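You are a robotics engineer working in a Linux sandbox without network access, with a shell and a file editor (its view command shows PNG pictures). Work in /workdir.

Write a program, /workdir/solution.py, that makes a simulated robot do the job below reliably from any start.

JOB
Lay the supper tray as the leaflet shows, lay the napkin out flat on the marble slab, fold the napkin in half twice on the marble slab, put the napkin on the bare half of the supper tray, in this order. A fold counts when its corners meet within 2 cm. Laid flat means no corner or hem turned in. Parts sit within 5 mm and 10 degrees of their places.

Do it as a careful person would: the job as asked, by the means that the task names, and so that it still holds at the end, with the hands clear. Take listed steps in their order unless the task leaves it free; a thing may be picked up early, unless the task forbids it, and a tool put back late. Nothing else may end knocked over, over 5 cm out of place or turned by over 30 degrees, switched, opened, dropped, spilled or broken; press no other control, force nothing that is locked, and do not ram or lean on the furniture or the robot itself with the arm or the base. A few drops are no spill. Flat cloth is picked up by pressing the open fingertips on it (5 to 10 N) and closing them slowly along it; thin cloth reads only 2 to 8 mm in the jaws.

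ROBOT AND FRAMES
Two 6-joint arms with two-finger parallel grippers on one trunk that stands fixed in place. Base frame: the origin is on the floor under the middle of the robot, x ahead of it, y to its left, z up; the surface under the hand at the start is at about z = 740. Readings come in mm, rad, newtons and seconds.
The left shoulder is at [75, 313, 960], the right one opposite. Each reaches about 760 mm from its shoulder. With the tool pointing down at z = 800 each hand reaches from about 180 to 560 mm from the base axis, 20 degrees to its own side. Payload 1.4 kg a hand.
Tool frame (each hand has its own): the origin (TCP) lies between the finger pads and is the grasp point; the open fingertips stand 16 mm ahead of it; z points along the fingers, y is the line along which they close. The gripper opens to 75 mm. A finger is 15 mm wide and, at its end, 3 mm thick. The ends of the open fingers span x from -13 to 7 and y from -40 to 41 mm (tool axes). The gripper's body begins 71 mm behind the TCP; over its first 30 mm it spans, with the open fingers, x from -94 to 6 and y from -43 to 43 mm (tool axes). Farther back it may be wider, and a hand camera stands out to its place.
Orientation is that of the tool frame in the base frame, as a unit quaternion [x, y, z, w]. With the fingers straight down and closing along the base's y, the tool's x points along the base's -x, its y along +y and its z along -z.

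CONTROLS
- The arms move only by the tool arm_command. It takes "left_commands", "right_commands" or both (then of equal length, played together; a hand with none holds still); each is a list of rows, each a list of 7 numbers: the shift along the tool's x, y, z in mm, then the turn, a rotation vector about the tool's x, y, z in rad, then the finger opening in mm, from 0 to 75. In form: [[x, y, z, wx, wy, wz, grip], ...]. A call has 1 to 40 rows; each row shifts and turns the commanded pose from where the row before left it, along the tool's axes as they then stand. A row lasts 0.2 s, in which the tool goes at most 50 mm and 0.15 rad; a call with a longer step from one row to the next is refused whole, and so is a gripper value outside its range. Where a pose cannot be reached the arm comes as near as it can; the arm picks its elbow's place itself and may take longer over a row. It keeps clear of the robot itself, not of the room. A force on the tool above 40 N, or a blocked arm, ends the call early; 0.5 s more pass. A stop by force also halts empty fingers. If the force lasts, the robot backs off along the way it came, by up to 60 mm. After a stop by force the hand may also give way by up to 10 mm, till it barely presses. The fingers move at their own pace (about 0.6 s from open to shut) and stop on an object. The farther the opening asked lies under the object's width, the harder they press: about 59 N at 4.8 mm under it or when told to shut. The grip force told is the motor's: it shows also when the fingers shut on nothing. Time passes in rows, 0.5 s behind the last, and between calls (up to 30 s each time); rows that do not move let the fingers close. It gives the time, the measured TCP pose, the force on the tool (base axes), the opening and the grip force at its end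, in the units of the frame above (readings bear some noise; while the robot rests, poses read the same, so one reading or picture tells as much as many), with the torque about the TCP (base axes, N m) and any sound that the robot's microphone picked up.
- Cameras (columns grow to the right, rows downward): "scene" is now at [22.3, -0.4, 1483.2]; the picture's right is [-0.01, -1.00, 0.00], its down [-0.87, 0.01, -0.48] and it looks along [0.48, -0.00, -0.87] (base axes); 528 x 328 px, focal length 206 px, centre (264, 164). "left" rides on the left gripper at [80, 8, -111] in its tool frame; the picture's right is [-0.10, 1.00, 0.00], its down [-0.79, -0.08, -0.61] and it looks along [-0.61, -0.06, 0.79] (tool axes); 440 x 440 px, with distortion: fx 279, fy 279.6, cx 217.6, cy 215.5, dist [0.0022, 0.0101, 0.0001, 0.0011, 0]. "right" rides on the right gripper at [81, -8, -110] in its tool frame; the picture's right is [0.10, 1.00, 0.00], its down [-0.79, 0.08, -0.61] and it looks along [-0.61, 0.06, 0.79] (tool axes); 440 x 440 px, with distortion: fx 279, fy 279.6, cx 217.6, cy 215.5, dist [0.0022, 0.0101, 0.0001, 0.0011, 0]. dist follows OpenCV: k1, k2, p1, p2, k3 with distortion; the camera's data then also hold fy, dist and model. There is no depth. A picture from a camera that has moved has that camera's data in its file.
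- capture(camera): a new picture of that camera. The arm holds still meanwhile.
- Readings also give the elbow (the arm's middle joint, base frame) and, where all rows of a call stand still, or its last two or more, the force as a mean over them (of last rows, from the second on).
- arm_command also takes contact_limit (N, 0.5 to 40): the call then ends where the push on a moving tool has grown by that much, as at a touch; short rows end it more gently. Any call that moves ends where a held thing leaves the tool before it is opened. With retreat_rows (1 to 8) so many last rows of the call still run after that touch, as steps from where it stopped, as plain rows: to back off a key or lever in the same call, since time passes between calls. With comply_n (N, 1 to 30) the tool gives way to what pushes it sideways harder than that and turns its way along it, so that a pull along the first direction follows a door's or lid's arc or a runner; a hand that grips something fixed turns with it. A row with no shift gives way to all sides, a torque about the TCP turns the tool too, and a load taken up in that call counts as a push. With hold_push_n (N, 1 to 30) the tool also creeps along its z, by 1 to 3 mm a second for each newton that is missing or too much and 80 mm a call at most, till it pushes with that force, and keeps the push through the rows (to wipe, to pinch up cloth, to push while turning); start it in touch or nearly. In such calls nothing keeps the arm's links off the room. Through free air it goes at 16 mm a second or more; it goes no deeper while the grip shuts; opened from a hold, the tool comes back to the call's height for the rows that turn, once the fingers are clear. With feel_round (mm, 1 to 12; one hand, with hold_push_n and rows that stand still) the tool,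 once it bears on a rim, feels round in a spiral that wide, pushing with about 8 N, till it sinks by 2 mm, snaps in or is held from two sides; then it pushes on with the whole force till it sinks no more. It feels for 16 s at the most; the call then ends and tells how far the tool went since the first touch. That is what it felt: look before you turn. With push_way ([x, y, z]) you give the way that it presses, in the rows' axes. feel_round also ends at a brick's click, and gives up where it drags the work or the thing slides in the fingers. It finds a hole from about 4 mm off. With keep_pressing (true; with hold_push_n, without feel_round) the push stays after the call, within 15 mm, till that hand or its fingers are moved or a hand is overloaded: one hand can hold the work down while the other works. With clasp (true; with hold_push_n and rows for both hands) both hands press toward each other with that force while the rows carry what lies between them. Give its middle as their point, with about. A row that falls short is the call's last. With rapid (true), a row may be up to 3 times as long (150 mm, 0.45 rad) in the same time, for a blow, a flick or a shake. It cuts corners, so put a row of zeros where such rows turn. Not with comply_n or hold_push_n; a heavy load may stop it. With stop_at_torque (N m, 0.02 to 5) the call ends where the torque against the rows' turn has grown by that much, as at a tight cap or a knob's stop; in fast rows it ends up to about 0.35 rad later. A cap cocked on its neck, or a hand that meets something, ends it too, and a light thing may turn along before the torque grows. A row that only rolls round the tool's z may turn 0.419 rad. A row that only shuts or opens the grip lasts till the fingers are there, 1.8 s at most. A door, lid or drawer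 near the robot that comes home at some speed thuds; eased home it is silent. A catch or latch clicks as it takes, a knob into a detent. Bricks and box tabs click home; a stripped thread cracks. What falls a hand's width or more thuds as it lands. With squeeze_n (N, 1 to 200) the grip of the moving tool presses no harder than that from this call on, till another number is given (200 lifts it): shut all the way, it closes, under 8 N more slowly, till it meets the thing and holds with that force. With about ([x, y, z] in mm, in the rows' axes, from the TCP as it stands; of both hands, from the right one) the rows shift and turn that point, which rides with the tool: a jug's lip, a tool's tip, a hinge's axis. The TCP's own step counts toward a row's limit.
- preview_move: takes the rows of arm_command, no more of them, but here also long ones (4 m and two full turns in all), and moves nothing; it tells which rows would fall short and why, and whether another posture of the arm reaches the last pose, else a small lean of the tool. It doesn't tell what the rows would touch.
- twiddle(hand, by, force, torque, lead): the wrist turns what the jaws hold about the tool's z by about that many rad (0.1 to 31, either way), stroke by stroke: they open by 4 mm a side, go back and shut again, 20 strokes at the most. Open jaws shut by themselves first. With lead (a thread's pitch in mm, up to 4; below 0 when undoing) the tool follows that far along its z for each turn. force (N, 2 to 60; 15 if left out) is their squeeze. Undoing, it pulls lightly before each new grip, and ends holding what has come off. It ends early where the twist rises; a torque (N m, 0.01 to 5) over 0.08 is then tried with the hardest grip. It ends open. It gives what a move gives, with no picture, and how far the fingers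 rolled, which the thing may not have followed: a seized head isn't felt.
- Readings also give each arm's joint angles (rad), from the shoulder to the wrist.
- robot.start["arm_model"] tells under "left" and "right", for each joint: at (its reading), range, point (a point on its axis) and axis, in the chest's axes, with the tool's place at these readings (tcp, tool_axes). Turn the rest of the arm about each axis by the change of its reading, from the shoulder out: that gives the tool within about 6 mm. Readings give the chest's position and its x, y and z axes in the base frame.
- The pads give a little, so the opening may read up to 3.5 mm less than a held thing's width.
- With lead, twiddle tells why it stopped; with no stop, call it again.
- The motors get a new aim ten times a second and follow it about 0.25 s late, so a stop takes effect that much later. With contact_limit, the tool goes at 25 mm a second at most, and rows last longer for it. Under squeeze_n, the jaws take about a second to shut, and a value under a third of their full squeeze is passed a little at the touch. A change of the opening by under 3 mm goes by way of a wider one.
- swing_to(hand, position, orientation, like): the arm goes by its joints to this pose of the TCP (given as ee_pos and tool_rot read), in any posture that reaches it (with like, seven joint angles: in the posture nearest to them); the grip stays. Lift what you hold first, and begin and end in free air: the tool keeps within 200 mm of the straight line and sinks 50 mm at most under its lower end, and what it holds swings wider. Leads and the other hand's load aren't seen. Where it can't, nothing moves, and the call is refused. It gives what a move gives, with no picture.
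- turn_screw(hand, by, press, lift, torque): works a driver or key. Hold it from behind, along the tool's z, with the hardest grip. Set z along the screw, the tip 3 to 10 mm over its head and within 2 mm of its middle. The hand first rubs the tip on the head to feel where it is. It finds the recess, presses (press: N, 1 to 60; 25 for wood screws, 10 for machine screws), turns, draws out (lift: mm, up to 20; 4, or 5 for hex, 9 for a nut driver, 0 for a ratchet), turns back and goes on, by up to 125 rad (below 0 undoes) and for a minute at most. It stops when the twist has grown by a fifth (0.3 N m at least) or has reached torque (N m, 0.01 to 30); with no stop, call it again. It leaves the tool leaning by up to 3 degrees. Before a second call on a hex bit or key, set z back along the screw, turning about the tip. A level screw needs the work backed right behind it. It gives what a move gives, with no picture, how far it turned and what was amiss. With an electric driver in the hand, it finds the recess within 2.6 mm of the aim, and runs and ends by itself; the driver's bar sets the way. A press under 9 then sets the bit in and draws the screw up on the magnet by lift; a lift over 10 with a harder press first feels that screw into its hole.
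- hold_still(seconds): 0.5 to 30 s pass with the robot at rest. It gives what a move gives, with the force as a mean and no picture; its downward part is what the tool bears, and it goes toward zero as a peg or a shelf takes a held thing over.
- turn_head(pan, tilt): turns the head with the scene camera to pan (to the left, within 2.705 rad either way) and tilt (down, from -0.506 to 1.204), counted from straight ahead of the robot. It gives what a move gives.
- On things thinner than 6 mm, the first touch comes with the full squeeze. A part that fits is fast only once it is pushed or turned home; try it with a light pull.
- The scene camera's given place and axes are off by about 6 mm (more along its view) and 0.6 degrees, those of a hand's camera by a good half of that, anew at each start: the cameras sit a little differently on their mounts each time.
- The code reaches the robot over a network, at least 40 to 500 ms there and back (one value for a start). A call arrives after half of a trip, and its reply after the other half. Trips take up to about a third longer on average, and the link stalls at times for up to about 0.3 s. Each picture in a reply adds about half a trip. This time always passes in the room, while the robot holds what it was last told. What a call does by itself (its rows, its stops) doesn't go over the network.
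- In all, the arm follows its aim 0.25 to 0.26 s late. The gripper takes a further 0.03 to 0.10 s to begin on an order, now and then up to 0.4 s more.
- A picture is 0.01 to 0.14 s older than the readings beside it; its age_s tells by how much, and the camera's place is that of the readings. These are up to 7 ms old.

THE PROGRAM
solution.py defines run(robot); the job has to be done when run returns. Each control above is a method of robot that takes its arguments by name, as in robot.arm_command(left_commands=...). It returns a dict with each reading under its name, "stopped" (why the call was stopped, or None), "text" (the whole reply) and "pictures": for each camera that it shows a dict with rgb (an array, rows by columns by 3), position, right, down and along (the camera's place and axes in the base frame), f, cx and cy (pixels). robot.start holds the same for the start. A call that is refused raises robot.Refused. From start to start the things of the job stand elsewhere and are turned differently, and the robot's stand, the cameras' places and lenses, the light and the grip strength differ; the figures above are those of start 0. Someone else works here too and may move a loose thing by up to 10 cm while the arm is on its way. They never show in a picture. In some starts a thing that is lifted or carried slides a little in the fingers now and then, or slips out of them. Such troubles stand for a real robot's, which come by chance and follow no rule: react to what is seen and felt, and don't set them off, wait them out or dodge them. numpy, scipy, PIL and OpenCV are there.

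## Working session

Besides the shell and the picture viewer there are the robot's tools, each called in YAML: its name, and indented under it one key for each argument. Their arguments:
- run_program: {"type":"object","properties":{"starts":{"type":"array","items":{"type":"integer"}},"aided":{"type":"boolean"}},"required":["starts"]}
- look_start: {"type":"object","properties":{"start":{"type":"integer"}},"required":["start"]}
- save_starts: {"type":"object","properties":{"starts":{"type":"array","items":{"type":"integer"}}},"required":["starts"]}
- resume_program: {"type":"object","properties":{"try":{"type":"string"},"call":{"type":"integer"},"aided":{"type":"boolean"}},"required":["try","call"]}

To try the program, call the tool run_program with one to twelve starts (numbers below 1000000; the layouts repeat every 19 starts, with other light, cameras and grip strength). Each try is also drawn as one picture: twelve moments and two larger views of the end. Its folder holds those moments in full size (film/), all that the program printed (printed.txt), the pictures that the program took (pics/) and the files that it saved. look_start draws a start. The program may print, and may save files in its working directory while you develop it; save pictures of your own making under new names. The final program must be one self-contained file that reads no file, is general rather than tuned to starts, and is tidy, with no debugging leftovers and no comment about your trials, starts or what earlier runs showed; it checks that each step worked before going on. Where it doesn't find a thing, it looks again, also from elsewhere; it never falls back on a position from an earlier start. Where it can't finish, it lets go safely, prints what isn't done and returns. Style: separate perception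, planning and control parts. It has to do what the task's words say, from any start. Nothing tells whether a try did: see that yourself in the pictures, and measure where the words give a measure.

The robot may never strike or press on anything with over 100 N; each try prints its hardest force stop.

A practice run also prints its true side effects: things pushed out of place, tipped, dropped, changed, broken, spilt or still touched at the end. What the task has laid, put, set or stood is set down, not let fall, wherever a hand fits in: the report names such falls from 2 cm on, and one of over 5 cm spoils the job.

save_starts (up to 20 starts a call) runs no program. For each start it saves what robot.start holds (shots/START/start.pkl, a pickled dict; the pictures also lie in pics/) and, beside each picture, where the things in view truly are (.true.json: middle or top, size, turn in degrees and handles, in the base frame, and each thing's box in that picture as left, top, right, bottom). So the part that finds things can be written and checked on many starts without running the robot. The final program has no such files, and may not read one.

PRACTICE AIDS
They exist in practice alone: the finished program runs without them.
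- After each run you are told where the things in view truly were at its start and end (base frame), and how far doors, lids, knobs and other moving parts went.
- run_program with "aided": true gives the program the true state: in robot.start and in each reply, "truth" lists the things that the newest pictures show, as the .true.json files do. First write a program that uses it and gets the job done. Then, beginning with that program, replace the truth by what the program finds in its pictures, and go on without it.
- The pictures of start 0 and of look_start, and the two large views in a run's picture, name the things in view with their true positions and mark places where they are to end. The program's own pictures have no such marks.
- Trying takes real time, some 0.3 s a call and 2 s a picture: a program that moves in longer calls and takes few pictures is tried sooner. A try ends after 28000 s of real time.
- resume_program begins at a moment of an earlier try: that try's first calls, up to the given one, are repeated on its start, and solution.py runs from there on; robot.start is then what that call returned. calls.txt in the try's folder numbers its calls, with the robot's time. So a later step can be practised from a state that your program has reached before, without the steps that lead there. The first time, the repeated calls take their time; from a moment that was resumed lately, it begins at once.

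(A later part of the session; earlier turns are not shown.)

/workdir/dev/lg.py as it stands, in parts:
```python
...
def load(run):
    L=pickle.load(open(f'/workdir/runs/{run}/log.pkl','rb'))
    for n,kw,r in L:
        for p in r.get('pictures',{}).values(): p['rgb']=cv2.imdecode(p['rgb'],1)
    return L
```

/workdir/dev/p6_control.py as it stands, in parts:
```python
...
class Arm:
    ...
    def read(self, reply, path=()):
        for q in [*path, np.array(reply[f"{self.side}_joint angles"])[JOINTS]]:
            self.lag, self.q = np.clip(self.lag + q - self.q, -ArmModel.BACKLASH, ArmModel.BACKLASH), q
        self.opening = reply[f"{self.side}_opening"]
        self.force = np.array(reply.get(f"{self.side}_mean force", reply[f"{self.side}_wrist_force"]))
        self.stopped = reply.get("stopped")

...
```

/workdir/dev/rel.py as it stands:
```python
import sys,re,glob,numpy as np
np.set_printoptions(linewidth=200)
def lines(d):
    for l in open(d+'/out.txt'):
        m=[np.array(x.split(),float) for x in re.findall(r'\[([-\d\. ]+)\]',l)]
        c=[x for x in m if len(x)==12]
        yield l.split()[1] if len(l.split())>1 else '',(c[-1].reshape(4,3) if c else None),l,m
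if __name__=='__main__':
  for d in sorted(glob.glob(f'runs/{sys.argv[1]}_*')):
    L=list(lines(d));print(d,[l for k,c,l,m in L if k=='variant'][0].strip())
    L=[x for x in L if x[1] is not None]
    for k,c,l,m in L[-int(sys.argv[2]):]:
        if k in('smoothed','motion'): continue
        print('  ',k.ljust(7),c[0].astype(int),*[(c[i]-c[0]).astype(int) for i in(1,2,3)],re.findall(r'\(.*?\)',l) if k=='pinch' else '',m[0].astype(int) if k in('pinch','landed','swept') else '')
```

```bash
cd /workdir; cat dev/x_base.py dev/x_full.py dev/x_cloth.py dev/devlog.py; cat dev/st.py; cat dev/fake.py
```

```text
def P(*a):
    print(DEV.calls(),*a,file=open('out.txt','a'))
def begin(robot,resume=None):
    truth()
    if robot.start['time_s']<1:
        H=Hands(robot);H.table,H.views=survey(H);return H
    import pickle
    now=robot.start;Lg=pickle.load(open(f'/workdir/runs/{resume}/log.pkl','rb'));robot.start=Lg[0][2];H=Hands(robot)
    for p in robot.start['pictures'].values(): p['rgb']=cv2.imdecode(p['rgb'],1)
    for a in H.both:
        a.read(now);a.aim=a.q;a.grip=a.opening if a.opening>4 else 0.
        a.model.errors=[kw for n,kw,r in Lg if n=='note:models'][-1][a.side]['errors']
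    for l in Lg[:40]: TR.update({t['name']:t for t in l[2].get('truth') or [] if t['name'] not in TR})
    return H
TR={}
def truth():
    TR.update({t['name']:t for t in DEV.truth or []});return TR
def ticket():
    import os
    for n in range(99):
        try: os.mkdir(f'/workdir/tmp/lock{n}');return n
        except FileExistsError: pass
def cors(): return np.array(truth()['napkin']['own_corners'])
def plog(*t): P(*t,cors().ravel().astype(int)-[0,0,740]*4,truth()['napkin']['lies_open'],truth()['napkin']['top_z'])
def after(cls,name,f):
    old=getattr(cls,name)
    def new(s,*a,**k):
        r=old(s,*a,**k);f(s,r,*a);return r
    new.__name__=name;setattr(cls,name,new)
def quiet(H):
    try:
        for a,b in((H.left,20),(H.right,0)): H.travel(a,H.polar(a,b,430,1250,0,120))
    except Exception as e: P('quiet',e)
def yaw_of(x): return int(np.degrees(wrap(heading(x.axes()[:,1])-np.pi/2)))
def tp(arms): return np.array([a.tips()+a.miss()-[0,0,740] for a in arms]).ravel().round().astype(int)
def before(cls,name,f):
    old=getattr(cls,name)
    def new(s,*a,**k):
        f(s,*a);return old(s,*a,**k)
    new.__name__=name;setattr(cls,name,new)
after(Hands,'pinch',lambda s,r,arms,*a:plog('pinch',[(float(x.opening),yaw_of(x),int(np.degrees(np.arcsin(-x.pose()[1][2,0])))) for x in arms],tp(arms)))
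def looked(s,r,*a):
    DEV.note('napkin',count=len(s.views),slab=a[0] if a and a[0] is not None else s.middle);plog('LOOK',round(r.area/288**2,2),r.sides().astype(int),r.weave.count,np.round(r.dents()).ravel().astype(int) if r.weave.is_whole() else '');r.true=cors()
after(NapkinWork,'look',looked)
before(Hands,'let_go',lambda s,arms,*a:plog('landed',tp(arms),[yaw_of(a) for a in arms],np.round([a.miss() for a in arms]).ravel()))
before(Hands,'glide',lambda s,arms,o,*a:plog('swept',tp(arms)) if o[0][2]==25 else 0)
after(Hands,'smooth',lambda s,r,*a:plog('smoothed'))
def watched(N,motions,goals,arms):
    o=[]
    for g,(R,t) in zip(goals,motions):
        k=norm(N.true-g).argmin();o+=list((R@N.true[k]+t-cors()[k])[:2])
    plog('watch',np.round(o).astype(int),tp(arms))
NM=dict(cup='pudding cup',bottle='cream bottle',shaker='cinnamon shaker',spoon='pudding spoon')
def tc(item):
    t=truth()[NM[item.name]];return np.array(t['centre'])+(0 if item.stands else 28.5*way(np.radians(t['yaw'])))
def ie(item,pose): return f"err {pose[0]-tc(item)} tilt {np.degrees(np.arccos(pose[1][2,2])):.0f}/{truth()[NM[item.name]]['tilt']}"
def ts(item):
    t=truth()['supper tray'];return (tc(item)-t['centre'])@about(UP,np.radians(t['yaw']+90))+[0,0,12]-item.seat
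def se(item,target): return f"seen {item.pose[0]-target[0]} true {ts(item)}"

def side(H,c):
    try:
        q=plan_close_view(H.left.model,H.left.aim,c,[],[],H.room(H.left,75));H.travel(H.left,q[0],75);H.left.look()
    except Exception as e: P('side',e)
def setup(robot,resume=None):
    H=begin(robot,resume)
    if not hasattr(H,'table'):
        T=truth();t=np.array(T['supper tray']['centre']);tb=H.table=Table.__new__(Table);B=Box
        tb.tray=B(t,[170,115,11]);tb.slab=B(t+[15,330,-12],[200,200,0]);tb.board=B(at_height(T['serving board']['centre'],745),[135,80,5],about(UP,np.radians(T['serving board']['yaw']+90)));tb.leaflet=B(t+[350,330,120],[148,210,1],about([0,1,0],-1.1));tb.wall=B(t+[0,1125,0],[2000,200,2000]);tb.unknown=B(t-[0,830,0],[600,500,160])
    items=make_items();tray=Tray(H.table.tray,items)
    H.solids=[i.solid(tray.seat(i)) for i in items]+tray.solids()+H.table.solids()
    return H,NapkinWork(H,H.table,tray)
after(NapkinWork,'lay_flat',lambda *a:P('STAGE flat'))
def finish(H,W):
    for it in W.items: P('END',it.name,ts(it),truth()[NM[it.name]]['tilt'],truth()[NM[it.name]]['yaw'])
    quiet(H)

n=ticket()
NapkinWork.V=dict(z=(46,64)[n%2])
before(TrayWork,'lay_all',lambda s:P('variant',n))

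def run(robot):
    H,W=setup(robot);P('variant',n);W.lay_flat();W.fold_twice();W.put_on(W.tray);quiet(H)


# ---- development wrapper
import pickle as _pk, time as _tm, traceback as _tb
class _Logged:
    def __init__(s, robot):
        s._r = robot; s.log = []; s.Refused = robot.Refused
        s.start = robot.start; s._add('start', {}, robot.start); s.truth = robot.start.get('truth')
    def _add(s, name, kw, r):
        d = dict(r); d.pop('text', None) if not r.get('stopped') and 'out of reach' not in r.get('text','') else None
        d['pictures'] = {c: dict(p, rgb=cv2.imencode('.png', np.ascontiguousarray(p['rgb']))[1]) for c, p in r.get('pictures', {}).items()}
        s.log.append((name, kw, d))
        if r.get('truth'): s.truth = r['truth']
    def note(s, name, **kw):
        s.log.append(('note:' + name, kw, {}))
    def calls(s):
        return sum(1 for l in s.log if not l[0].startswith('note') and l[0] != 'start')
    def __getattr__(s, name):
        def call(**kw):
            r = getattr(s._r, name)(**kw); s._add(name, kw, r); return r
        return call
_run = run
def run(robot):
    np.set_printoptions(precision=1, suppress=True, linewidth=170)
    w = _Logged(robot); t = _tm.time(); globals()['DEV'] = w
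    try: _run(w)
    except Exception as e: print('CRASH', repr(e)[:100]); print(_tb.format_exc(), file=open('out.txt', 'a'))
    finally:
        _pk.dump(w.log, open('log.pkl', 'wb')); print('real time', round(_tm.time() - t), 'cpu', round(_tm.process_time()), 'MB', __import__('resource').getrusage(0).ru_maxrss // 1000)
import sys,re,glob,numpy as np;sys.path.insert(0,'/workdir/dev')
from rel import lines
f=lambda v:'('+','.join(str(int(x)) for x in v)+')'
R=[]
for d in glob.glob(f'runs/{sys.argv[1]}_*'):
    L=list(lines(d));v=([int(l.split()[-1]) for k,c,l,m in L if k=='variant']+[0])[0];o=f'v{v} {d[14:]}:';flat=False
    for k,c,l,m in L:
        if c is not None: C=c
        if k=='LOOK' and not flat: o+=' '+l.split()[-2]
        if k=='TROUBLE': o+=' !'+l.split('TROUBLE')[1].strip()[:28]
        if k=='pinch' and flat: o+=' p'+'/'.join(re.findall(r'\((.*?),',l))
        if k=='STAGE':
            s=l.split()[2]
            if s=='flat':
                flat=True;m_=C.mean(0);a=np.arctan2(*(C-m_)[:,1::-1].T)%(2*np.pi);I=np.argsort(a);o+=' z'+f(C[I,2])+'\n    '
                continue
            c=C[I]
            if s=='fold1': o+=f' F1 {f(c[1]-c[0])}{f(c[2]-c[3])}'
            else: o+=f' {s} '+''.join(f(c[i,:2]-c[0,:2]) for i in(1,2,3))+f'={np.linalg.norm(c[:,None]-c,axis=2).max():.0f}'
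    R.append((v,o))
for v,o in sorted(R): print(o)
# kinematic stand-in for dry runs of the planning code
import sys,pickle,json,glob,numpy as np,os
sys.path.insert(0,'/workdir');import solution as S
from scipy.spatial.transform import Rotation
class Fake:
    class Refused(Exception):pass
    def __init__(s,n):
        s.start=pickle.load(open(f'/workdir/shots/{n}/start.pkl','rb'))
        s.start['truth']=sum([json.load(open(f))['things'] for f in glob.glob(f'/workdir/shots/{n}/pics/*.true.json')],[])
        s.k={h:S.Kinematics(s.start,h) for h in('left','right')};s.p={h:s.k[h].pose(s.k[h].at) for h in s.k};s.r=dict(s.start);s.t=0
    def rep(s):
        for h in s.k: s.r[h+'_joint angles']=np.insert(s.k[h].solve(*s.p[h]),2,0)
        return dict(s.r,pictures={})
    def swing_to(s,hand,position,orientation,like=None): s.p[hand]=np.array(position),Rotation.from_quat(orientation).as_matrix();return s.rep()
    def arm_command(s,**kw):
        for h in s.k:
            for r in kw.get(h+'_commands',[]):
                p,R=s.p[h];s.p[h]=p+R@r[:3],R@S.turn(r[3:6]);s.r[h+'_opening']=max(r[6],2.5*(p[2]<770 or s.r[h+'_opening']==2.5))
        return s.rep()
    def capture(s,camera): return s.start
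    def hold_still(s,seconds): return s.rep()
S.Calibration.solve=lambda s:0;S.Calibration.add=lambda s,v:0
import cv2
ST=[0]
S.Napkin.shortfall=lambda s,*a,o=S.Napkin.shortfall:(np.random.uniform(0,22),*o(s,*a)[1:])
S.Napkin.still_lies=lambda *a:False
S.NapkinWork.V=dict(z=64)
for nm in('draw_out','spread','fold','move_to_tray'): S.after(S.NapkinWork,nm,lambda *a:ST.__setitem__(0,ST[0]+1))
S.Napkin.motion=lambda s,v,a,R,t,*x:(R,t)
def survey(H):
    T=S.truth();t=np.array(T['supper tray']['centre']);tb=H.table=S.Table.__new__(S.Table);B=S.Box
    tb.tray=B(t,[170,115,11]);tb.slab=B(t+[15,330,-12],[200,200,0]);tb.board=B(T['serving board']['centre'],[135,80,5]);tb.leaflet=B(t+[330,330,120],[148,210,1],S.about([0,1,0],-1.1));tb.wall=B(t+[0,1125,0],[2000,200,2000]);tb.unknown=B(t-[0,830,0],[600,500,160])
    return tb,[]
S.survey=survey
def look(s,*a,old=S.NapkinWork.look):
    m=s.middle[:2]-[6+110*(ST[0]>3),0] if ST[0]<6 else a[0][:2];sl=s.slab[:2];h=144;S.truth()['napkin']['lies_open']=1
    sq=lambda a,b,c,d:m+np.array([[a,c],[b,c],[b,d],[a,d]])
    poly=[sl+np.array([[-68,-119],[60,-20],[35,75],[-150,40],[-150,-20],[-125,-80]]),m+np.array([[-20,-90],[120,30],[125,170],[-70,140],[-75,0]]),sq(-h,h,-h,110),sq(-h,h,-h,h),sq(0,h,-h,h),sq(0,h,0,h),sq(-72,72,-72,72)][ST[0]]
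    def mosaic(v,pts,l):
        im=np.zeros(pts.shape[:2],'f4');cv2.fillPoly(im,[np.int32(poly-pts[0,0,:2])[:,::-1].copy()],1);u=(pts[...,:2]-m+h)/23.3;return np.float32(im*(.17+.7*(np.sin(np.pi*u)**2).prod(-1))),im>-1
    S.mosaic=mosaic;return old(s,*a)
S.NapkinWork.look=look
os.chdir('/workdir/tmp')
for n in sys.argv[1:]:
    ST[0]=int(os.environ.get('ST',0));open('out.txt','w');F=Fake(int(n));F.start['time_s']=9*ST[0];S.run(F);t=open('out.txt').read();print(n,[l.split(')] [')[0].replace('1.5, ','').replace('pinch ','') for l in t.split('\n') if ' pinch ' in l or 'TROUB' in l],t[t.find('Traceback'):][-300:])
os.system('rm -rf /workdir/tmp/lock*')
```

```bash
cd /workdir; python3 dev/st.py 049; grep -h "carry\|TROUBLE" runs/049_*/out.txt | cut -c1-260; ls runs/049_start401; tail -c 1500 runs/049_start401/printed.txt
```

```text
v0 412: 0.32 0.45 0.88 0.97 0.97 z(1,13,1,9)
     p1.6/1.9 F1 (3,4,0)(10,0,5) p2.8 fold2 (3,5)(12,2)(0,-1)=16 ironed (3,5)(13,4)(9,6)=14 stretched (2,5)(12,4)(7,5)=13 p2.5 tray (2,4)(13,-2)(9,0)=18
v1 406: 0.32 0.46 0.86 0.94 0.96 z(3,14,1,9)
     p1.7/2.0 F1 (3,9,0)(17,11,6) p2.6 fold2 (4,8)(3,6)(-17,-9)=28 ironed (5,8)(7,8)(-10,12)=18 stretched (4,8)(6,6)(-12,10)=19 !stroke a hand was stopped !stroke the napkin can't be r even (3,6)(5,8)(-25,10)=30 !stroke a hand was stopped !stroke the napkin can't be r even (3,6)(4,9)(-12,10)=17 !stroke a hand was stopped !stroke the napkin can't be r even (2,6)(-9,6)(-26,12)=29 p2.4 !the napkin can't be carried  tray (-33,74)(-19,103)(4,75)=105 p1.7 tray (-35,91)(-2,191)(8,158)=191
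v2 416: !the bottle slipped [None, No !the bottle slipped [None, No 0.32 !a hand was stopped ['stopped 0.33 0.94 0.97 0.97 z(3,12,1,15)
     p1.6/1.7 F1 (-1,0,1)(2,2,0) p2.1 fold2 (0,1)(-7,-2)(-5,-26)=28 ironed (-1,1)(-4,15)(-4,-21)=36 stretched (-1,1)(-3,12)(0,-18)=30 !stroke a hand was stopped !stroke the napkin can't be r even (0,1)(-1,13)(3,-38)=51 even (-2,-1)(-2,13)(1,-22)=35 even (-3,-1)(-3,11)(3,-17)=30 p2.3 tray (-3,0)(-4,10)(12,-47)=60
v3 407: 0.32 0.46 0.82 !the fingers closed on nothin 0.86 0.95 z(5,15,1,17)
     p1.9/1.9 F1 (6,-8,35)(-45,19,-9) p2.2/1.9 F1 (15,2,0)(42,-5,0) p6.7 !the cloth is wedged between  p4.1 fold2 (20,3)(25,23)(-12,-12)=51 ironed (21,7)(19,18)(-10,-14)=45 stretched (14,1)(13,29)(-16,-10)=49 p2.2 !the napkin can't be carried  tray (1,43)(-44,65)(41,101)=109 p1.9 tray (136,217)(112,194)(123,244)=273 !the napkin can't be reached  tray (136,217)(112,194)(123,244)=273 !the napkin can't be reached  tray (136,217)(112,194)(123,244)=273
v4 408: !the shaker doesn't go into i 0.32 0.42 0.75 0.93 0.94 z(5,11,5,17)
     p1.7/1.7 F1 (9,-5,2)(3,1,2) p2.4 fold2 (10,-5)(-8,13)(-7,-17)=30 ironed (9,-6)(-8,15)(0,-6)=27 stretched (9,-5)(-9,15)(0,-6)=27 !stroke a hand was stopped !stroke the napkin can't be r even (9,-3)(-8,15)(16,-35)=55 !stroke a hand was stopped !stroke the napkin can't be r even (10,-3)(-7,9)(23,-57)=74 !stroke a hand was stopped !stroke the napkin can't be r even (7,0)(-19,9)(28,-56)=83 p2.4 !the napkin can't be carried  tray (3,-3)(-3,14)(3,-30)=47 !the napkin can't be reached  tray (3,-3)(-3,14)(3,-30)=47 !the napkin can't be reached  tray (3,-3)(-3,14)(3,-30)=47 !the napkin can't be reached  tray (3,-3)(-3,14)(3,-30)=47
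v5 413: 0.32 0.44 0.88 0.96 0.96 z(6,16,1,10)
     p1.7/2.0 F1 (-1,12,0)(27,16,-8) p6.4 !the cloth is wedged between  p3.2 fold2 (-2,11)(3,3)(-12,1)=19 ironed (-1,11)(6,6)(-6,4)=13 stretched (-2,11)(5,5)(-7,3)=15 p2.3 !the napkin can't be carried  tray (3,18)(0,40)(-18,47)=50 p2.0 tray (-8,117)(43,271)(21,274)=275 !the napkin can't be reached  tray (-8,117)(43,271)(21,274)=275 !the napkin can't be reached  tray (-8,117)(43,271)(21,274)=275
v6 409: 0.32 0.45 0.86 0.94 0.95 z(1,13,1,12)
     p1.6/1.6 F1 (-4,3,2)(3,-3,1) p2.3 fold2 (-3,-1)(-3,-30)(-2,-22)=31 ironed (-4,-1)(-1,-6)(5,-22)=23 stretched (-4,-2)(-1,-7)(8,-22)=23 even (-4,-1)(-4,2)(7,-13)=19 even (-4,-2)(-2,3)(7,-11)=17 even (-5,-1)(-2,0)(5,-6)=13 p2.7 !the napkin can't be carried  tray (-5,-1)(2,2)(12,-15)=22 !the napkin can't be reached  tray (-5,-1)(2,2)(12,-15)=22 !the napkin can't be reached  tray (-5,-1)(2,2)(12,-15)=22 !the napkin can't be reached  tray (-5,-1)(2,2)(12,-15)=22
v7 410: 0.32 0.45 0.92 0.94 0.95 z(4,2,5,9)
     p1.9/1.6 F1 (-4,-3,12)(2,-2,4) p2.1 fold2 (1,-3)(2,-3)(-8,-17)=19 ironed (1,-4)(3,-5)(-3,-15)=16 stretched (2,-3)(4,-4)(-4,-12)=13 p2.2 !the napkin slipped, or a han tray (-1,-1)(1,-2)(5,-25)=26 !the napkin can't be reached  tray (-1,-1)(1,-2)(5,-25)=26 !the napkin can't be reached  tray (-1,-1)(1,-2)(5,-25)=26
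v8 401: !the spoon has been moved [No 0.32 0.39 0.87 !the fingers closed on nothin 0.89 0.95 0.97 z(5,13,1,13)
     p1.6/2.0 F1 (-5,6,0)(7,3,4) p2.8 fold2 (-6,8)(4,6)(2,-11)=24 ironed (-5,8)(5,6)(6,-9)=20 stretched (-6,8)(5,6)(6,-6)=18 !stroke a hand was stopped !stroke the napkin can't be r even (-6,7)(6,6)(11,-31)=42 p2.0 tray (-6,7)(5,5)(11,-19)=31
v9 402: 0.32 0.44 0.83 0.96 0.96 z(5,13,3,11)
     p1.8/1.8 F1 (-7,9,0)(5,-3,9) p2.5 fold2 (-7,9)(7,3)(-7,-4)=20 ironed (-6,7)(9,5)(1,2)=16 stretched (-6,7)(10,5)(2,3)=18 p2.5 tray (-6,7)(9,0)(1,-1)=18
v10 403: !a straight move is out of re 0.32 0.41 0.94 0.96 z(2,15,1,11)
     p1.7/1.7 F1 (-72,0,6)(35,27,-7) p2.0/2.3 F1 (2,12,0)(46,9,4) p2.9 fold2 (0,14)(20,0)(-22,-14)=44 ironed (1,14)(18,15)(-13,9)=32 stretched (0,14)(18,16)(-9,5)=30 even (0,14)(19,16)(-8,5)=29 p2.6 tray (-1,15)(16,13)(-9,-7)=32
193 TROUBLE the spoon has been moved [None, None]
313 TROUBLE the fingers closed on nothing [None, None]
455 TROUBLE stroke a hand was stopped
459 TROUBLE stroke the napkin can't be reached there
105 TROUBLE a straight move is out of reach [None, None]
405 TROUBLE stroke a hand was stopped
409 TROUBLE stroke the napkin can't be reached there
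416 TROUBLE stroke a hand was stopped
420 TROUBLE stroke the napkin can't be reached there
429 TROUBLE stroke a hand was stopped
433 TROUBLE stroke the napkin can't be reached there
450 carry [293. -46. 804.] [0]
450 TROUBLE the napkin can't be carried there [None, None]
273 TROUBLE the fingers closed on nothing [None, None]
377 TROUBLE the cloth is wedged between the fingertips [None, None]
433 carry [ 290. -192.  804.] [0]
433 TROUBLE the napkin can't be carried there [None, None]
472 TROUBLE the napkin can't be reached there [None, None]
476 TROUBLE the napkin can't be reached there [None, None]
230 TROUBLE the shaker doesn't go into its holder [None, None]
462 TROUBLE stroke a hand was stopped
466 TROUBLE stroke the napkin can't be reached there
475 TROUBLE stroke a hand was stopped
479 TROUBLE stroke the napkin can't be reached there
488 TROUBLE stroke a hand was stopped
492 TROUBLE stroke the napkin can't be reached there
508 carry [ 347. -105.  760.] [0]
508 TROUBLE the napkin can't be carried there [None, None]
510 carry [384. -64. 754.] [0]
535 TROUBLE the napkin can't be reached there [None, None]
539 TROUBLE the napkin can't be reached there [None, None]
545 TROUBLE the napkin can't be reached there [None, None]
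395 carry [290. -94. 786.] [0]
395 TROUBLE the napkin can't be carried there [None, None]
400 carry [269.  10. 751.] [0]
423 TROUBLE the napkin can't be reached there [None, None]
427 TROUBLE the napkin can't be reached there [None, None]
431 TROUBLE the napkin can't be reached there [None, None]
408 TROUBLE the napkin slipped, or a hand was stopped [None, None]
433 TROUBLE the napkin can't be reached there [None, None]
437 TROUBLE the napkin can't be reached there [None, None]
397 TROUBLE the cloth is wedged between the fingertips [None, None]
457 carry [291. -43. 804.] [0]
457 TROUBLE the napkin can't be carried there [None, None]
496 TROUBLE the napkin can't be reached there [None, None]
500 TROUBLE the napkin can't be reached there [None, None]
85 TROUBLE the bottle slipped [None, None]
104 TROUBLE the bottle slipped [None, None]
251 TROUBLE a hand was stopped ['stopped in row 18 (left hand): the held thing left the tool; the commanded pose is now the measured one', None]
399 TROUBLE stroke a hand was stopped
403 TROUBLE stroke the napkin can't be reached there
calls.txt
film
film.png
log.pkl
out.txt
pics
printed.txt
solution.py
real time 1196 cpu 69 MB 476
```

```bash
cd /workdir; cat dev/p4_planning.py; sed -n '/^class Tray/,/^class Table/p' dev/p2_things.py
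```

```text
# ======================================================================================
# Planning: paths
# ======================================================================================

BODY = [Box([0, 0, 822], [175, 498, 56]), Box([0, 0, 1200], [45, 55, 400])]    # the robot's deck and mast, with a margin
ARM_GAP = 20.0      # the robot keeps its links this far apart


def clearance(middles, radii, solids):
    """Least distance from each set of balls to any of the solids."""
    return np.min([(solid.distance(middles) - radii).min(-1) for solid in solids] + [np.full(middles.shape[:-2], 99.0)], 0)


def gap_between(first, first_radii, second, second_radii):
    return (norm(first[..., :, None, :] - second[..., None, :, :]) - first_radii[:, None] - second_radii).min((-1, -2))


def arm_clearance(model, q, opening, solids, load=None):
    """Room around the arm; only the fingers may come down to the table. Balls stand for the other arm."""
    rest, hand = slice(FINGER_BALLS.stop - 6, None), slice(FINGER_BALLS.stop - 6, HAND_BALLS.stop)
    middles, radii = model.balls(q, opening, true=False)
    own = gap_between(middles[..., hand, :], radii[hand], middles[..., UPPER_ARM_BALLS, :], radii[UPPER_ARM_BALLS])
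    body = clearance(middles[..., :-2, :], radii[:-2], BODY + [s for s in solids if isinstance(s, Balls)])
    middles, radii = model.balls(q, opening)
    table = (middles[..., rest, 2] - radii[rest]).min(-1) - TABLE_Z
    around = clearance(middles[..., :-2, :], radii[:-2], [s for s in solids if not isinstance(s, Balls)])
    if load:
        place, axes = model.pose(q)
        carried = place[..., None, :] + load.middles @ np.swapaxes(axes, -1, -2)
        around = np.minimum(around, clearance(carried, load.radii, BODY + solids))
    return np.min([own - ARM_GAP + 5, body, table, around], 0)


def arm_solid(model, q, opening):
    middles, radii = model.balls(q, opening, true=False)
    return Balls(middles, radii + ARM_GAP - 5)


def pose_line(start, end, step):
    """Poses along a straight line; the steps are measured at the fingertips."""
    tips = [place + axes @ TIPS for place, axes in (start, end)]
    spin = turn_vector(start[1].T @ end[1])
    count = int(max(norm(tips[1] - tips[0]), 150 * norm(spin)) / step) + 1
    share = np.arange(1, count + 1)[:, None] / count
    axes = start[1] @ turn(spin * share)
    return tips[0] + (tips[1] - tips[0]) * share - axes @ TIPS, axes


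def straight_path(model, q, poses, step):
    path = [q]
    for pose in poses:
        more, good = model.solve(*pose_line(model.pose(path[-1]), pose, step), spare=0)
        if not good[-1] or good.mean() < 0.6:
            raise Trouble("a straight move is out of reach")
        path += list(more[good])
    return path[1:]


def joint_path(model, stops, step):
    path = []
    for start, end in zip(stops, stops[1:]):
        places, axes = model.pose(np.linspace(start, end, 6))
        spins = turn_vector(np.swapaxes(axes[:-1], 1, 2) @ axes[1:])
        length = 5 * max(norm(np.diff(places, axis=0)).max(), 330 * norm(spins).max())
        path += list(np.linspace(start, end, int(length / step) + 2)[1:])


def free_path(model, start, end, room, step, margin=12.0):
    """A path that keeps the margin, by way of higher poses if need be. room(q) gives the clearance."""
    ends, axes = model.pose(np.array([start, end]))
    limits = room(np.array([start, end])) - 1.5

    def free(q):
        needed = (limits + 0.1 * norm(model.pose(q)[0][:, None] - ends)).min(1)
        return room(q) >= np.minimum(margin, needed)

    if limits[1] < -8:
        raise Trouble("the goal of a move is taken up")
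    if free(joint_path(model, [start, end], 15)).all():
        return list(joint_path(model, [start, end], step))
    which, up, back = combinations([0, 1], [0, 40, 90, 150], [0, 50, 110])
    raised = ends[which] + np.outer(up, UP) - back[:, None] * way(model.kin.bearing(ends[which])), axes[which]
    bearing, radius, roll = combinations(np.radians(np.arange(-100, 101, 20)), [260, 360], [-1.3, 0, 1.3])
    high = at_height(model.kin.base + radius[:, None] * way(bearing), 970), tool_axes(bearing + roll)
    q, good = model.solve(*[np.concatenate(part) for part in zip(raised, high)])
    stops = np.vstack([start, end, q[good][free(q[good])]])
    lengths = np.abs((stops[:, None] - stops) * [1.3, 1.3, 1, 1, 1, 1]).max(-1) + 0.05
    checked = set()
    for _ in range(400):
        before = dijkstra(lengths, indices=1, return_predecessors=True)[1]
        if before[0] < 0:
            break
        route = [0]
        while route[-1] != 1:
            route.append(before[route[-1]])
        for a, b in set(zip(route, route[1:])) - checked:
            if not free(joint_path(model, stops[[a, b]], 15)).all():
                lengths[a, b] = lengths[b, a] = 0
                break
            checked.add((a, b))
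        else:
            return list(joint_path(model, stops[route], step))
    raise Trouble("no free path")


def plan_view(example, now, points, unseen, distance, room):
    """Motor angles, best first, from which the camera sees many of the unseen points steeply, and what each sees."""
    model, middle = example.model, points[unseen].mean(0)
    yaw, tilt, aside, far, row = combinations(np.radians(np.arange(0, 360, 20.0)), np.radians(np.arange(-30, 46, 15.0)),
                                              [-0.4, 0, 0.4], distance * np.array([0.85, 1, 1.2]), [-0.45, -0.25])
    offset, mount = model.mount()
    axes = about(way(yaw), aside) @ tool_axes(yaw, tilt)
    rays = apply(axes @ mount, unit(np.c_[0 * row, row, 1 + 0 * row]))
    q, good = model.solve(middle - far[:, None] * rays - axes @ offset, axes)
    q, far = q[good], far[good]
    place, axes = model.camera(q)
    rays = points - place[:, None]
    steep = -rays[..., 2] / norm(rays)
    frame = np.pad(example.free(14)[14:-14, 14:-14], 14)
    sees = (sample(frame, example.pixels(rays @ axes)) > 0) & (steep > 0.55)
    merit = (sees * steep)[:, unseen].mean(1) + 0.2 * (sees * steep).mean(1)
    order = np.argsort(0.07 * np.abs(q - now).max(1) + 0.2 * np.abs(far / distance - 1) - merit)[:300]
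    order = order[room(q[order]) > 14]
    return q[order], sees[order]
class Tray:
    """The tray's pose is that of the middle of its underside."""

    def __init__(self, box, items):
        self.pose = at_height(box.middle, TABLE_Z), box.axes
        self.shape = [Oval("pale", at_height(item.seat, TRAY_FLOOR + RING_HEIGHT), (radius + 2 * side) * np.eye(3)[:2], side)
                      for item, radius in zip(items, (28.5, 23.5, 19.5)) for side in (-1, 1)]
        self.shape += [Block("pale", [2.2, 4, 3], items[-1].seat + [x, y, -2.7], step=2) for x in (-10, 10) for y in (-32, 32)]

    def refit(self, views, screens):
        """Renews the pose by the rings and rests; tells whether they are there."""
        pose, quality = fit_shape(self.shape, (at_height(self.pose[0], TABLE_Z), self.pose[1]), views,
                                  [8, 8, 1, 1e-4, 1e-4, 0.02], screens=screens, widths=(12, 6, 2.5, 1.2))
        self.pose = pose if quality > 0.2 else self.pose
        self.quality = quality  #D
        return quality > 0.2

    def point(self, own):
        return self.pose[0] + self.pose[1] @ own

    def seat(self, item):
        return compose(self.pose, (item.seat, np.eye(3) if item.stands else lying(np.pi / 2)))

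    def box(self, own=(0, 0, 11), half=(170, 115, 11)):
        return Box(self.point(own), half, self.pose[1])

    def solids(self):
        rims = [self.box([166 * side, 0, 11], [4, 115, 11]) for side in (-1, 1)]
        rims += [self.box([0, 111 * side, 11], [170, 4, 11]) for side in (-1, 1)]
        rests = [self.box([64, y, 12], [12, 4, 12]) for y in (12, -52)]
        return rims + rests + [self.box([0, 0, 0], [170, 115, 5]), self.box([37, 0, 8], [3, 110, 8]),
                               self.box([125, 0, 8], [28, 95, 6])]


class Table:
```

```bash
cd /workdir; cat dev/lg.py; cat > /tmp/q.py <<'E'
import sys,glob;sys.path.insert(0,'/workdir/dev')
import pickle,numpy as np
for s,c in((406,450),(407,433),(408,508),(409,395),(413,457),(412,380),(402,380)):
    L=[l for l in pickle.load(open(f'runs/049_start{s}/log.pkl','rb')) if not l[0].startswith('note')]
    t=open(f'runs/049_start{s}/out.txt').read().split('\n')
    c=[int(l.split()[0]) for l in t if ' carried' in l][0]
    for k in range(c,0,-1):
        if 'right_ee_pos' in L[k][2]: print(s,c,L[k][2]['right_ee_pos'],L[k][2]['left_ee_pos']);break
    for k,l in enumerate(L):
        if l[2].get('stopped'): print('   ',k,l[2]['stopped'][:120],l[2]['left_opening'],[r[6] for r in l[1].get('left_commands',[])][-14:])
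E
python3 /tmp/q.py
```

```text
import pickle,cv2,numpy as np
np.set_printoptions(precision=2,suppress=True,linewidth=170)
def load(run):
    L=pickle.load(open(f'/workdir/runs/{run}/log.pkl','rb'))
    for n,kw,r in L:
        for p in r.get('pictures',{}).values(): p['rgb']=cv2.imdecode(p['rgb'],1)
    return L
406 449 [443.7, -21.1, 849.1] [349.0, 275.2, 796.8]
    405 stopped in row 15 (left hand): the held thing left the tool; the commanded pose is now the measured one 11.1 [27.744964972557362, 27.744964972557362, 27.744964972557362, 27.744964972557362, 24.120804143797802, 20.49664331503824, 16.87248248627868, 13.24832165751912, 9.62416082875956, 6.0, 6.0, 6.0, 6.0, 6.0]
    416 stopped in row 18 (left hand): the held thing left the tool; the commanded pose is now the measured one 8.2 [30.0, 30.0, 30.0, 26.571428571428573, 23.142857142857142, 19.714285714285715, 16.285714285714285, 12.857142857142858, 9.42857142857143, 6.0, 6.0, 6.0, 6.0, 6.0]
    429 stopped in row 16 (left hand): the held thing left the tool; the commanded pose is now the measured one 5.6 [25.933661214634743, 25.933661214634743, 25.933661214634743, 25.933661214634743, 25.933661214634743, 21.946928971707795, 17.960196728780844, 13.973464485853896, 9.986732242926948, 6.0, 6.0, 6.0, 6.0, 6.0]
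407 432 [435.5, -144.4, 839.6] [340.0, 168.4, 797.2]
408 506 [509.0, -75.3, 829.6] [329.9, 324.0, 796.4]
    462 stopped in row 13 (left hand): the held thing left the tool; the commanded pose is now the measured one 5.1 [25.900048235359034, 25.900048235359034, 25.900048235359034, 25.900048235359034, 25.900048235359034, 21.920038588287227, 17.94002894121542, 13.960019294143613, 9.980009647071807, 6.0, 6.0, 6.0, 6.0, 6.0]
    475 stopped in row 15 (left hand): the held thing left the tool; the commanded pose is now the measured one 6.1 [30.0, 30.0, 30.0, 26.571428571428573, 23.142857142857142, 19.714285714285715, 16.285714285714285, 12.857142857142858, 9.42857142857143, 6.0, 6.0, 6.0, 6.0, 6.0]
    488 stopped in row 18 (left hand): the held thing left the tool; the commanded pose is now the measured one 5.4 [30.0, 30.0, 30.0, 26.571428571428573, 23.142857142857142, 19.714285714285715, 16.285714285714285, 12.857142857142858, 9.42857142857143, 6.0, 6.0, 6.0, 6.0, 6.0]
409 394 [449.4, -67.5, 850.8] [336.6, 230.6, 797.4]
413 456 [441.6, -16.3, 851.0] [360.7, 276.1, 796.9]
412 416 [452.1, -73.9, 850.0] [346.6, 268.4, 801.7]
402 389 [321.2, -400.3, 977.3] [350.1, 337.9, 795.1]
```

```bash
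cd /workdir; cat dev/t_p2.py; cat dev/rel.py | head -20; python3 dev/t_p2.py 2>&1 | tail -80
```

```text
import sys,glob,re,numpy as np
sys.path.insert(0,'/workdir/dev')
from rel import lines
R=[]
for n in sys.argv[1:]:
  for d in sorted(glob.glob(f'/workdir/runs/{n}_*')):
    I=None;e={}
    for k,c,l,m in lines(d):
        if c is not None: C=c
        if k=='STAGE' and 'flat' in l and I is None: I=np.argsort(np.arctan2(*(C-C.mean(0))[:,1::-1].T)%(2*np.pi));e['flat']=C[I];continue
        if I is None: continue
        c=C[I]
        if k=='LOOK' and 'fold2' not in e: e['prev']=e.get('last');e['last']=c
        if k=='pinch' and 'fold2' not in e: e['p']=[float(v) for v in re.findall(r'\((.*?)\)',l)[0].split(',')];e['pc']=c;e['tip']=np.array(re.findall(r'\] \[(.*?)\]',l)[0].split(),float);e['w']=[]
        if k=='watch' and 'fold2' not in e: e['w'].append((c,np.array(re.findall(r'\] \[(.*?)\]',l)[0].split(),float)))
        if k=='STAGE': e.setdefault(l.split()[2],c)
    if 'ironed' not in e: continue
    c=e['prev'];y=(c[0]-c[3])[:2];y/=np.linalg.norm(y);x=np.array([y[1],-y[0]]);M=np.array([[*x,0],[*y,0],[0,0,1]])
    t=e['tip'];w,wt=e['w'][0];i=e['ironed']
    R.append((d[14:17]+d[23:],[e['p'][0]*10,e['p'][2],t[2],*M@(c[2]-c[3]),c[3][2],*M@(c[3]-t),*M@(e['pc'][2]-t),*M@(e['pc'][3]-t),*M@(w[2]-wt),*M@(w[3]-wt),*(M@(i[2]-i[3]))[:2]]))
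print('        op tlt  tz| C-D       | Dz| D0-tip    | pinch C    | pinch D    | w1 C       | w1 D       | end C-D')
for nm,a in sorted(R,key=lambda r:r[1][0]): print(nm.ljust(6),''.join(f'{v:4.0f}'+'|'*(i in(2,5,6,9,12,15,18,21)) for i,v in enumerate(a)))
import sys,re,glob,numpy as np
np.set_printoptions(linewidth=200)
def lines(d):
    for l in open(d+'/out.txt'):
        m=[np.array(x.split(),float) for x in re.findall(r'\[([-\d\. ]+)\]',l)]
        c=[x for x in m if len(x)==12]
        yield l.split()[1] if len(l.split())>1 else '',(c[-1].reshape(4,3) if c else None),l,m
if __name__=='__main__':
  for d in sorted(glob.glob(f'runs/{sys.argv[1]}_*')):
    L=list(lines(d));print(d,[l for k,c,l,m in L if k=='variant'][0].strip())
    L=[x for x in L if x[1] is not None]
    for k,c,l,m in L[-int(sys.argv[2]):]:
        if k in('smoothed','motion'): continue
        print('  ',k.ljust(7),c[0].astype(int),*[(c[i]-c[0]).astype(int) for i in(1,2,3)],re.findall(r'\(.*?\)',l) if k=='pinch' else '',m[0].astype(int) if k in('pinch','landed','swept') else '')
        op tlt  tz| C-D       | Dz| D0-tip    | pinch C    | pinch D    | w1 C       | w1 D       | end C-D
```

```bash
cd /workdir; python3 dev/t_p2.py 040 041 042 043 044 047 049 2>&1 | tail -80
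```

```text
        op tlt  tz| C-D       | Dz| D0-tip    | pinch C    | pinch D    | w1 C       | w1 D       | end C-D
042125   18   0  11|-212 108   9|  10|  64 -33  -1|-147  71  12|  42 -35   4|-135  -4 -61|  42 -27   6|-152-111
042130   19   0  14|  13  10   7|   7|  55 -20  -7|  62  -8   9|  28 -23  -4|  62   9   8|  24 -21  -2|   2   8
043173   19 -15   9|  25  21  -7|   8|  51 -30  -1|  67   4   3|  35  -7   4|  73   1   3|  32 -15   3|  17  -6
044255   19   0  10|  -3  -1   8|   7|  69 -13  -3|  54 -18  23|  66 -17   5|  61 -12  20|  69  -2   3|  -7  33
042115   20   0   9|   1   0   3|   5|  75 -20  -4|  59 -16   7|  56 -20  -4|  64 -10  19|  49 -32   2| -11  10
047325   20   0  10|  -3  -2   7|   6|  64 -29  -4|  55 -21  14|  55 -18   1|  57 -21  12|  56 -16  -4|  -3  37
049410   21   0   9|   2  -2   4|   8|  63 -21  -1|  59  11  30|  46  -9  15|  58  16  29|  47   0  14|   5  10
049416   21   0  12|   2   2   0|   7|  64 -25  -5|  49  -3  26|  48 -10   2|  49  -1  25|  44 -17   1|  -3  36
042123   22   0  11|   2  -6   4|   6|  68 -15  -5|  50 -28  -6|  46 -18  -3|  47 -34   8|  22 -36 -18|  76  83
043174   22   0  12|  40  21 -11|  12|  41 -29   0|  67 -10 -11|  38 -12   6|  71  -3 -16|  41  -5   5|  30  -6
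043178   22   0  11|  23  13   0|  10|  53 -28  -1|  70 -13  10|  36 -10  16|  75   5   6|  39  -7  12|  16   6
043198   22   0  10|  -1  -8   2|   5|  68 -29  -5|  58 -17   2|  43 -20   4|  57 -14  10|  43 -22  -7| -16  20
044216   22   0  13|   6   3   3|  11|  47 -30  -2|  52  -0  30|  46 -20  14|  50   7  27|  49 -13  11| -14  21
047287   22   0  12|   1   4   0|   1|  58 -41 -11|  57 -32  15|  44 -33  -2|  71 -13  17|  50 -29   1|   3   6
047288   22  -4  14|   3  -6   0|   6|  43 -22  -8|  25 -11  -2|  35  -9  -6|   5 -27 -30|  17 -30 -21| -20   0
047293   22   0   9|  -4  -2   5|   7|  69 -26  -2|  55 -18  22|  55  -5  13|  56 -15  21|  56  -0   9|  -7  30
047326   22   0  11|  13   7   7|   6|  56 -27  -5|  44  -7  16|  30  -8  -6|  34 -25   7|  22  -9 -20|   5   7
042114   23   0  11|   4   5  -2|  15|  74 -20   4|  60 -14  18|  57 -11  -7|  52 -17  23|  48 -16 -10|  43  59
042119   23   0  11|  -1  10  -5|   7|  58 -18  -4|  59   5  31|  53  18  23|  62  18  28|  50  29  20|   9   3
042129   23   0  13|   8   9  10|   6|  64 -26  -7|  40   4  47|  48   0  18|  39   3  47|  47  -1  18|  -0  20
047311   23   0  12|  -2  -8  -1|   7|  69 -18  -5|  58 -19   0|  56 -23  -4|  60 -14   2|  57 -20   4|  -9  10
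047312   23   0  13|  31  16   3|   1|  47 -30 -12|  75 -10  23|  49 -17   3|  78   5  25|  49 -17   1|  23  -1
047330   23   0  11|  -3  -9 -11|  15|  60 -19   4|  51 -13  12|  49  -7   6|  47 -16  13|  46 -13   5| -17  22
049409   23   0  11|   3  -3   1|   6|  69 -27  -5|  54 -19  28|  58 -27  11|  71  -6   0|  62  -5  11|  -7  16
047292   24   0  12|  17   4   5|   7|  37 -31  -5|  62  -2  16|  34 -17   1|  61  10  19|  36 -14   1|  -3  12
047331   24   0  10|  -9  -3   4|   9|  73 -23  -1|  48 -25  10|  61 -23   8|  47 -29   8|  58 -28   9| -18  15
049408   24   0   9|   3   1   2|   8|  59 -22  -1|  49   5  25|  40  -1  13|  47   6  25|  37   1  14|  -6  22
042132   25   0   9|  -5  -3  -2|   6|  72 -32  -3|  59 -23   8|  56 -29   5|  59 -21   1|  53 -33   2|  -1   2
043155   25   0  13|   9  -1   6|   1|  58 -28 -12|  49 -21   7|  44 -20  -3|  55 -17   4|  47 -14  -7| -13  15
043160   25   0  11| -17 -17   3|   1|  71 -28 -10|  50 -26   7|  70 -15  20|  51 -20   7|  70 -11  16| -15  15
044230   25   0  11|  -1  11  11|   7|  56 -34  -4|  52 -17  27|  43 -30  13|  58 -12  24|  37 -27   7|   5   6
049402   25  -5  11|   5  -3   9|   6|  58 -23  -5|  45  -6  -2|  37   1  -4|  30 -27 -13|  28 -18 -12|   8   3
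042120   26   0   9|  27  22   4|   8|  50 -37  -1|  77 -11   6|  35 -19   5|  78   3  -7|  37 -16   4|  32 -17
049406   26   0  12|  17  11   6|   7|  60 -30  -5|  65 -20  14|  45 -10   1|  63 -20  26|  44 -13   0|  17  -4
043197   27   0  10|  13  -3   7|   4|  55 -33  -6|  61 -16  15|  43 -13   9|  60 -18  12|  42 -14   9|  10   3
044211   27   0  11|   7   6   1|   9|  62 -28  -2|  56  -4  31|  49  -1  24|  56   6  27|  50   7  20|  18  21
044231   27   0  11|  -2   1   3|  13|  61 -21   2|  47 -14  26|  50 -19   9|  60 -15  15|  52 -14   8|  -2   5
049401   28   0  10|   7   3   4|   9|  58 -31  -1|  58 -22  19|  38 -30  -7|  63 -13  19|  34 -31   5|  -1  15
049412   28   0  14|  10  -0   5|   5|  60 -25  -9|  70 -16  14|  53 -16  12|  71 -14  10|  54 -17   9|   4  -2
044217   29   0  10|  11   6   3|   9|  56 -31  -1|  63 -21   9|  43 -26   8|  65 -12   8|  46 -21   6|   5   1
047306   29   0   8|  10   6   2|   9|  56 -28   1|  55 -20  26|  48 -26  11|  63 -19  16|  49 -25  10|   2   6
049403   29   0  12|  45  13   4|   9|  22 -27  -3|  52   4  28|  14   5  18|  52   7  27|  13   8  17|  30   9
044273   30   0  12|  11   4   4|   7|  55 -32  -5|  57 -19  16|  40 -16  12|  59 -16  13|  42 -15  10|   8   1
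042118   31   0  11|  17  11   0|   8|  59 -38  -3|  64 -21  23|  41 -22  14|  70 -20  12|  45 -24   9|  13  -2
044236   31   0   9|   6   5   3|   8|  61 -29  -1|  63 -19  19|  54 -21  10|  63 -17  21|  56 -19  11|   2   3
044254   31   0  10|   3   6   8|   7|  58 -28  -3|  53 -17  26|  46 -22  15|  61 -12  22|  48 -22  14|  -0   3
049413   32   0  13|  24   8  -8|   9|  39 -34  -4|  64 -16  18|  35 -24   5|  66  -7  22|  38 -22   5|  12   2
042126   35   0  13|  -2   6   7|   8|  71 -23  -5|  71 -17  20|  68 -20  11|  72 -21  13|  64 -34   0|  -3   3
043159   35   0  10|  10   3   7|   1|  58 -30  -9|  59 -21  15|  53 -16   4|  62 -16  13|  54 -12   2|   1   9
044235   38   0  13|  14  -1   7|   1|  47 -23 -12|  55 -13  19|  39  -8   1|  57  -9  19|  39  -8   1|   4   8
044274   38   0  12|   7   3   9|   8|  58 -28  -4|  65 -22  21|  53 -21  14|  68 -17  18|  55 -19  11|   4   4
049407   41   0   9|  43  -5   6|   1|  29 -25  -8|  63 -25  20|  30  -2  14|  68 -15  20|  30   0  13|  26  35
043192   80   0   9|-225-168  -6|   7| 243  93  -2|   7 -59  16| 240  91  -2|  13 -63  21| 176  46 -75|  -4  16
```

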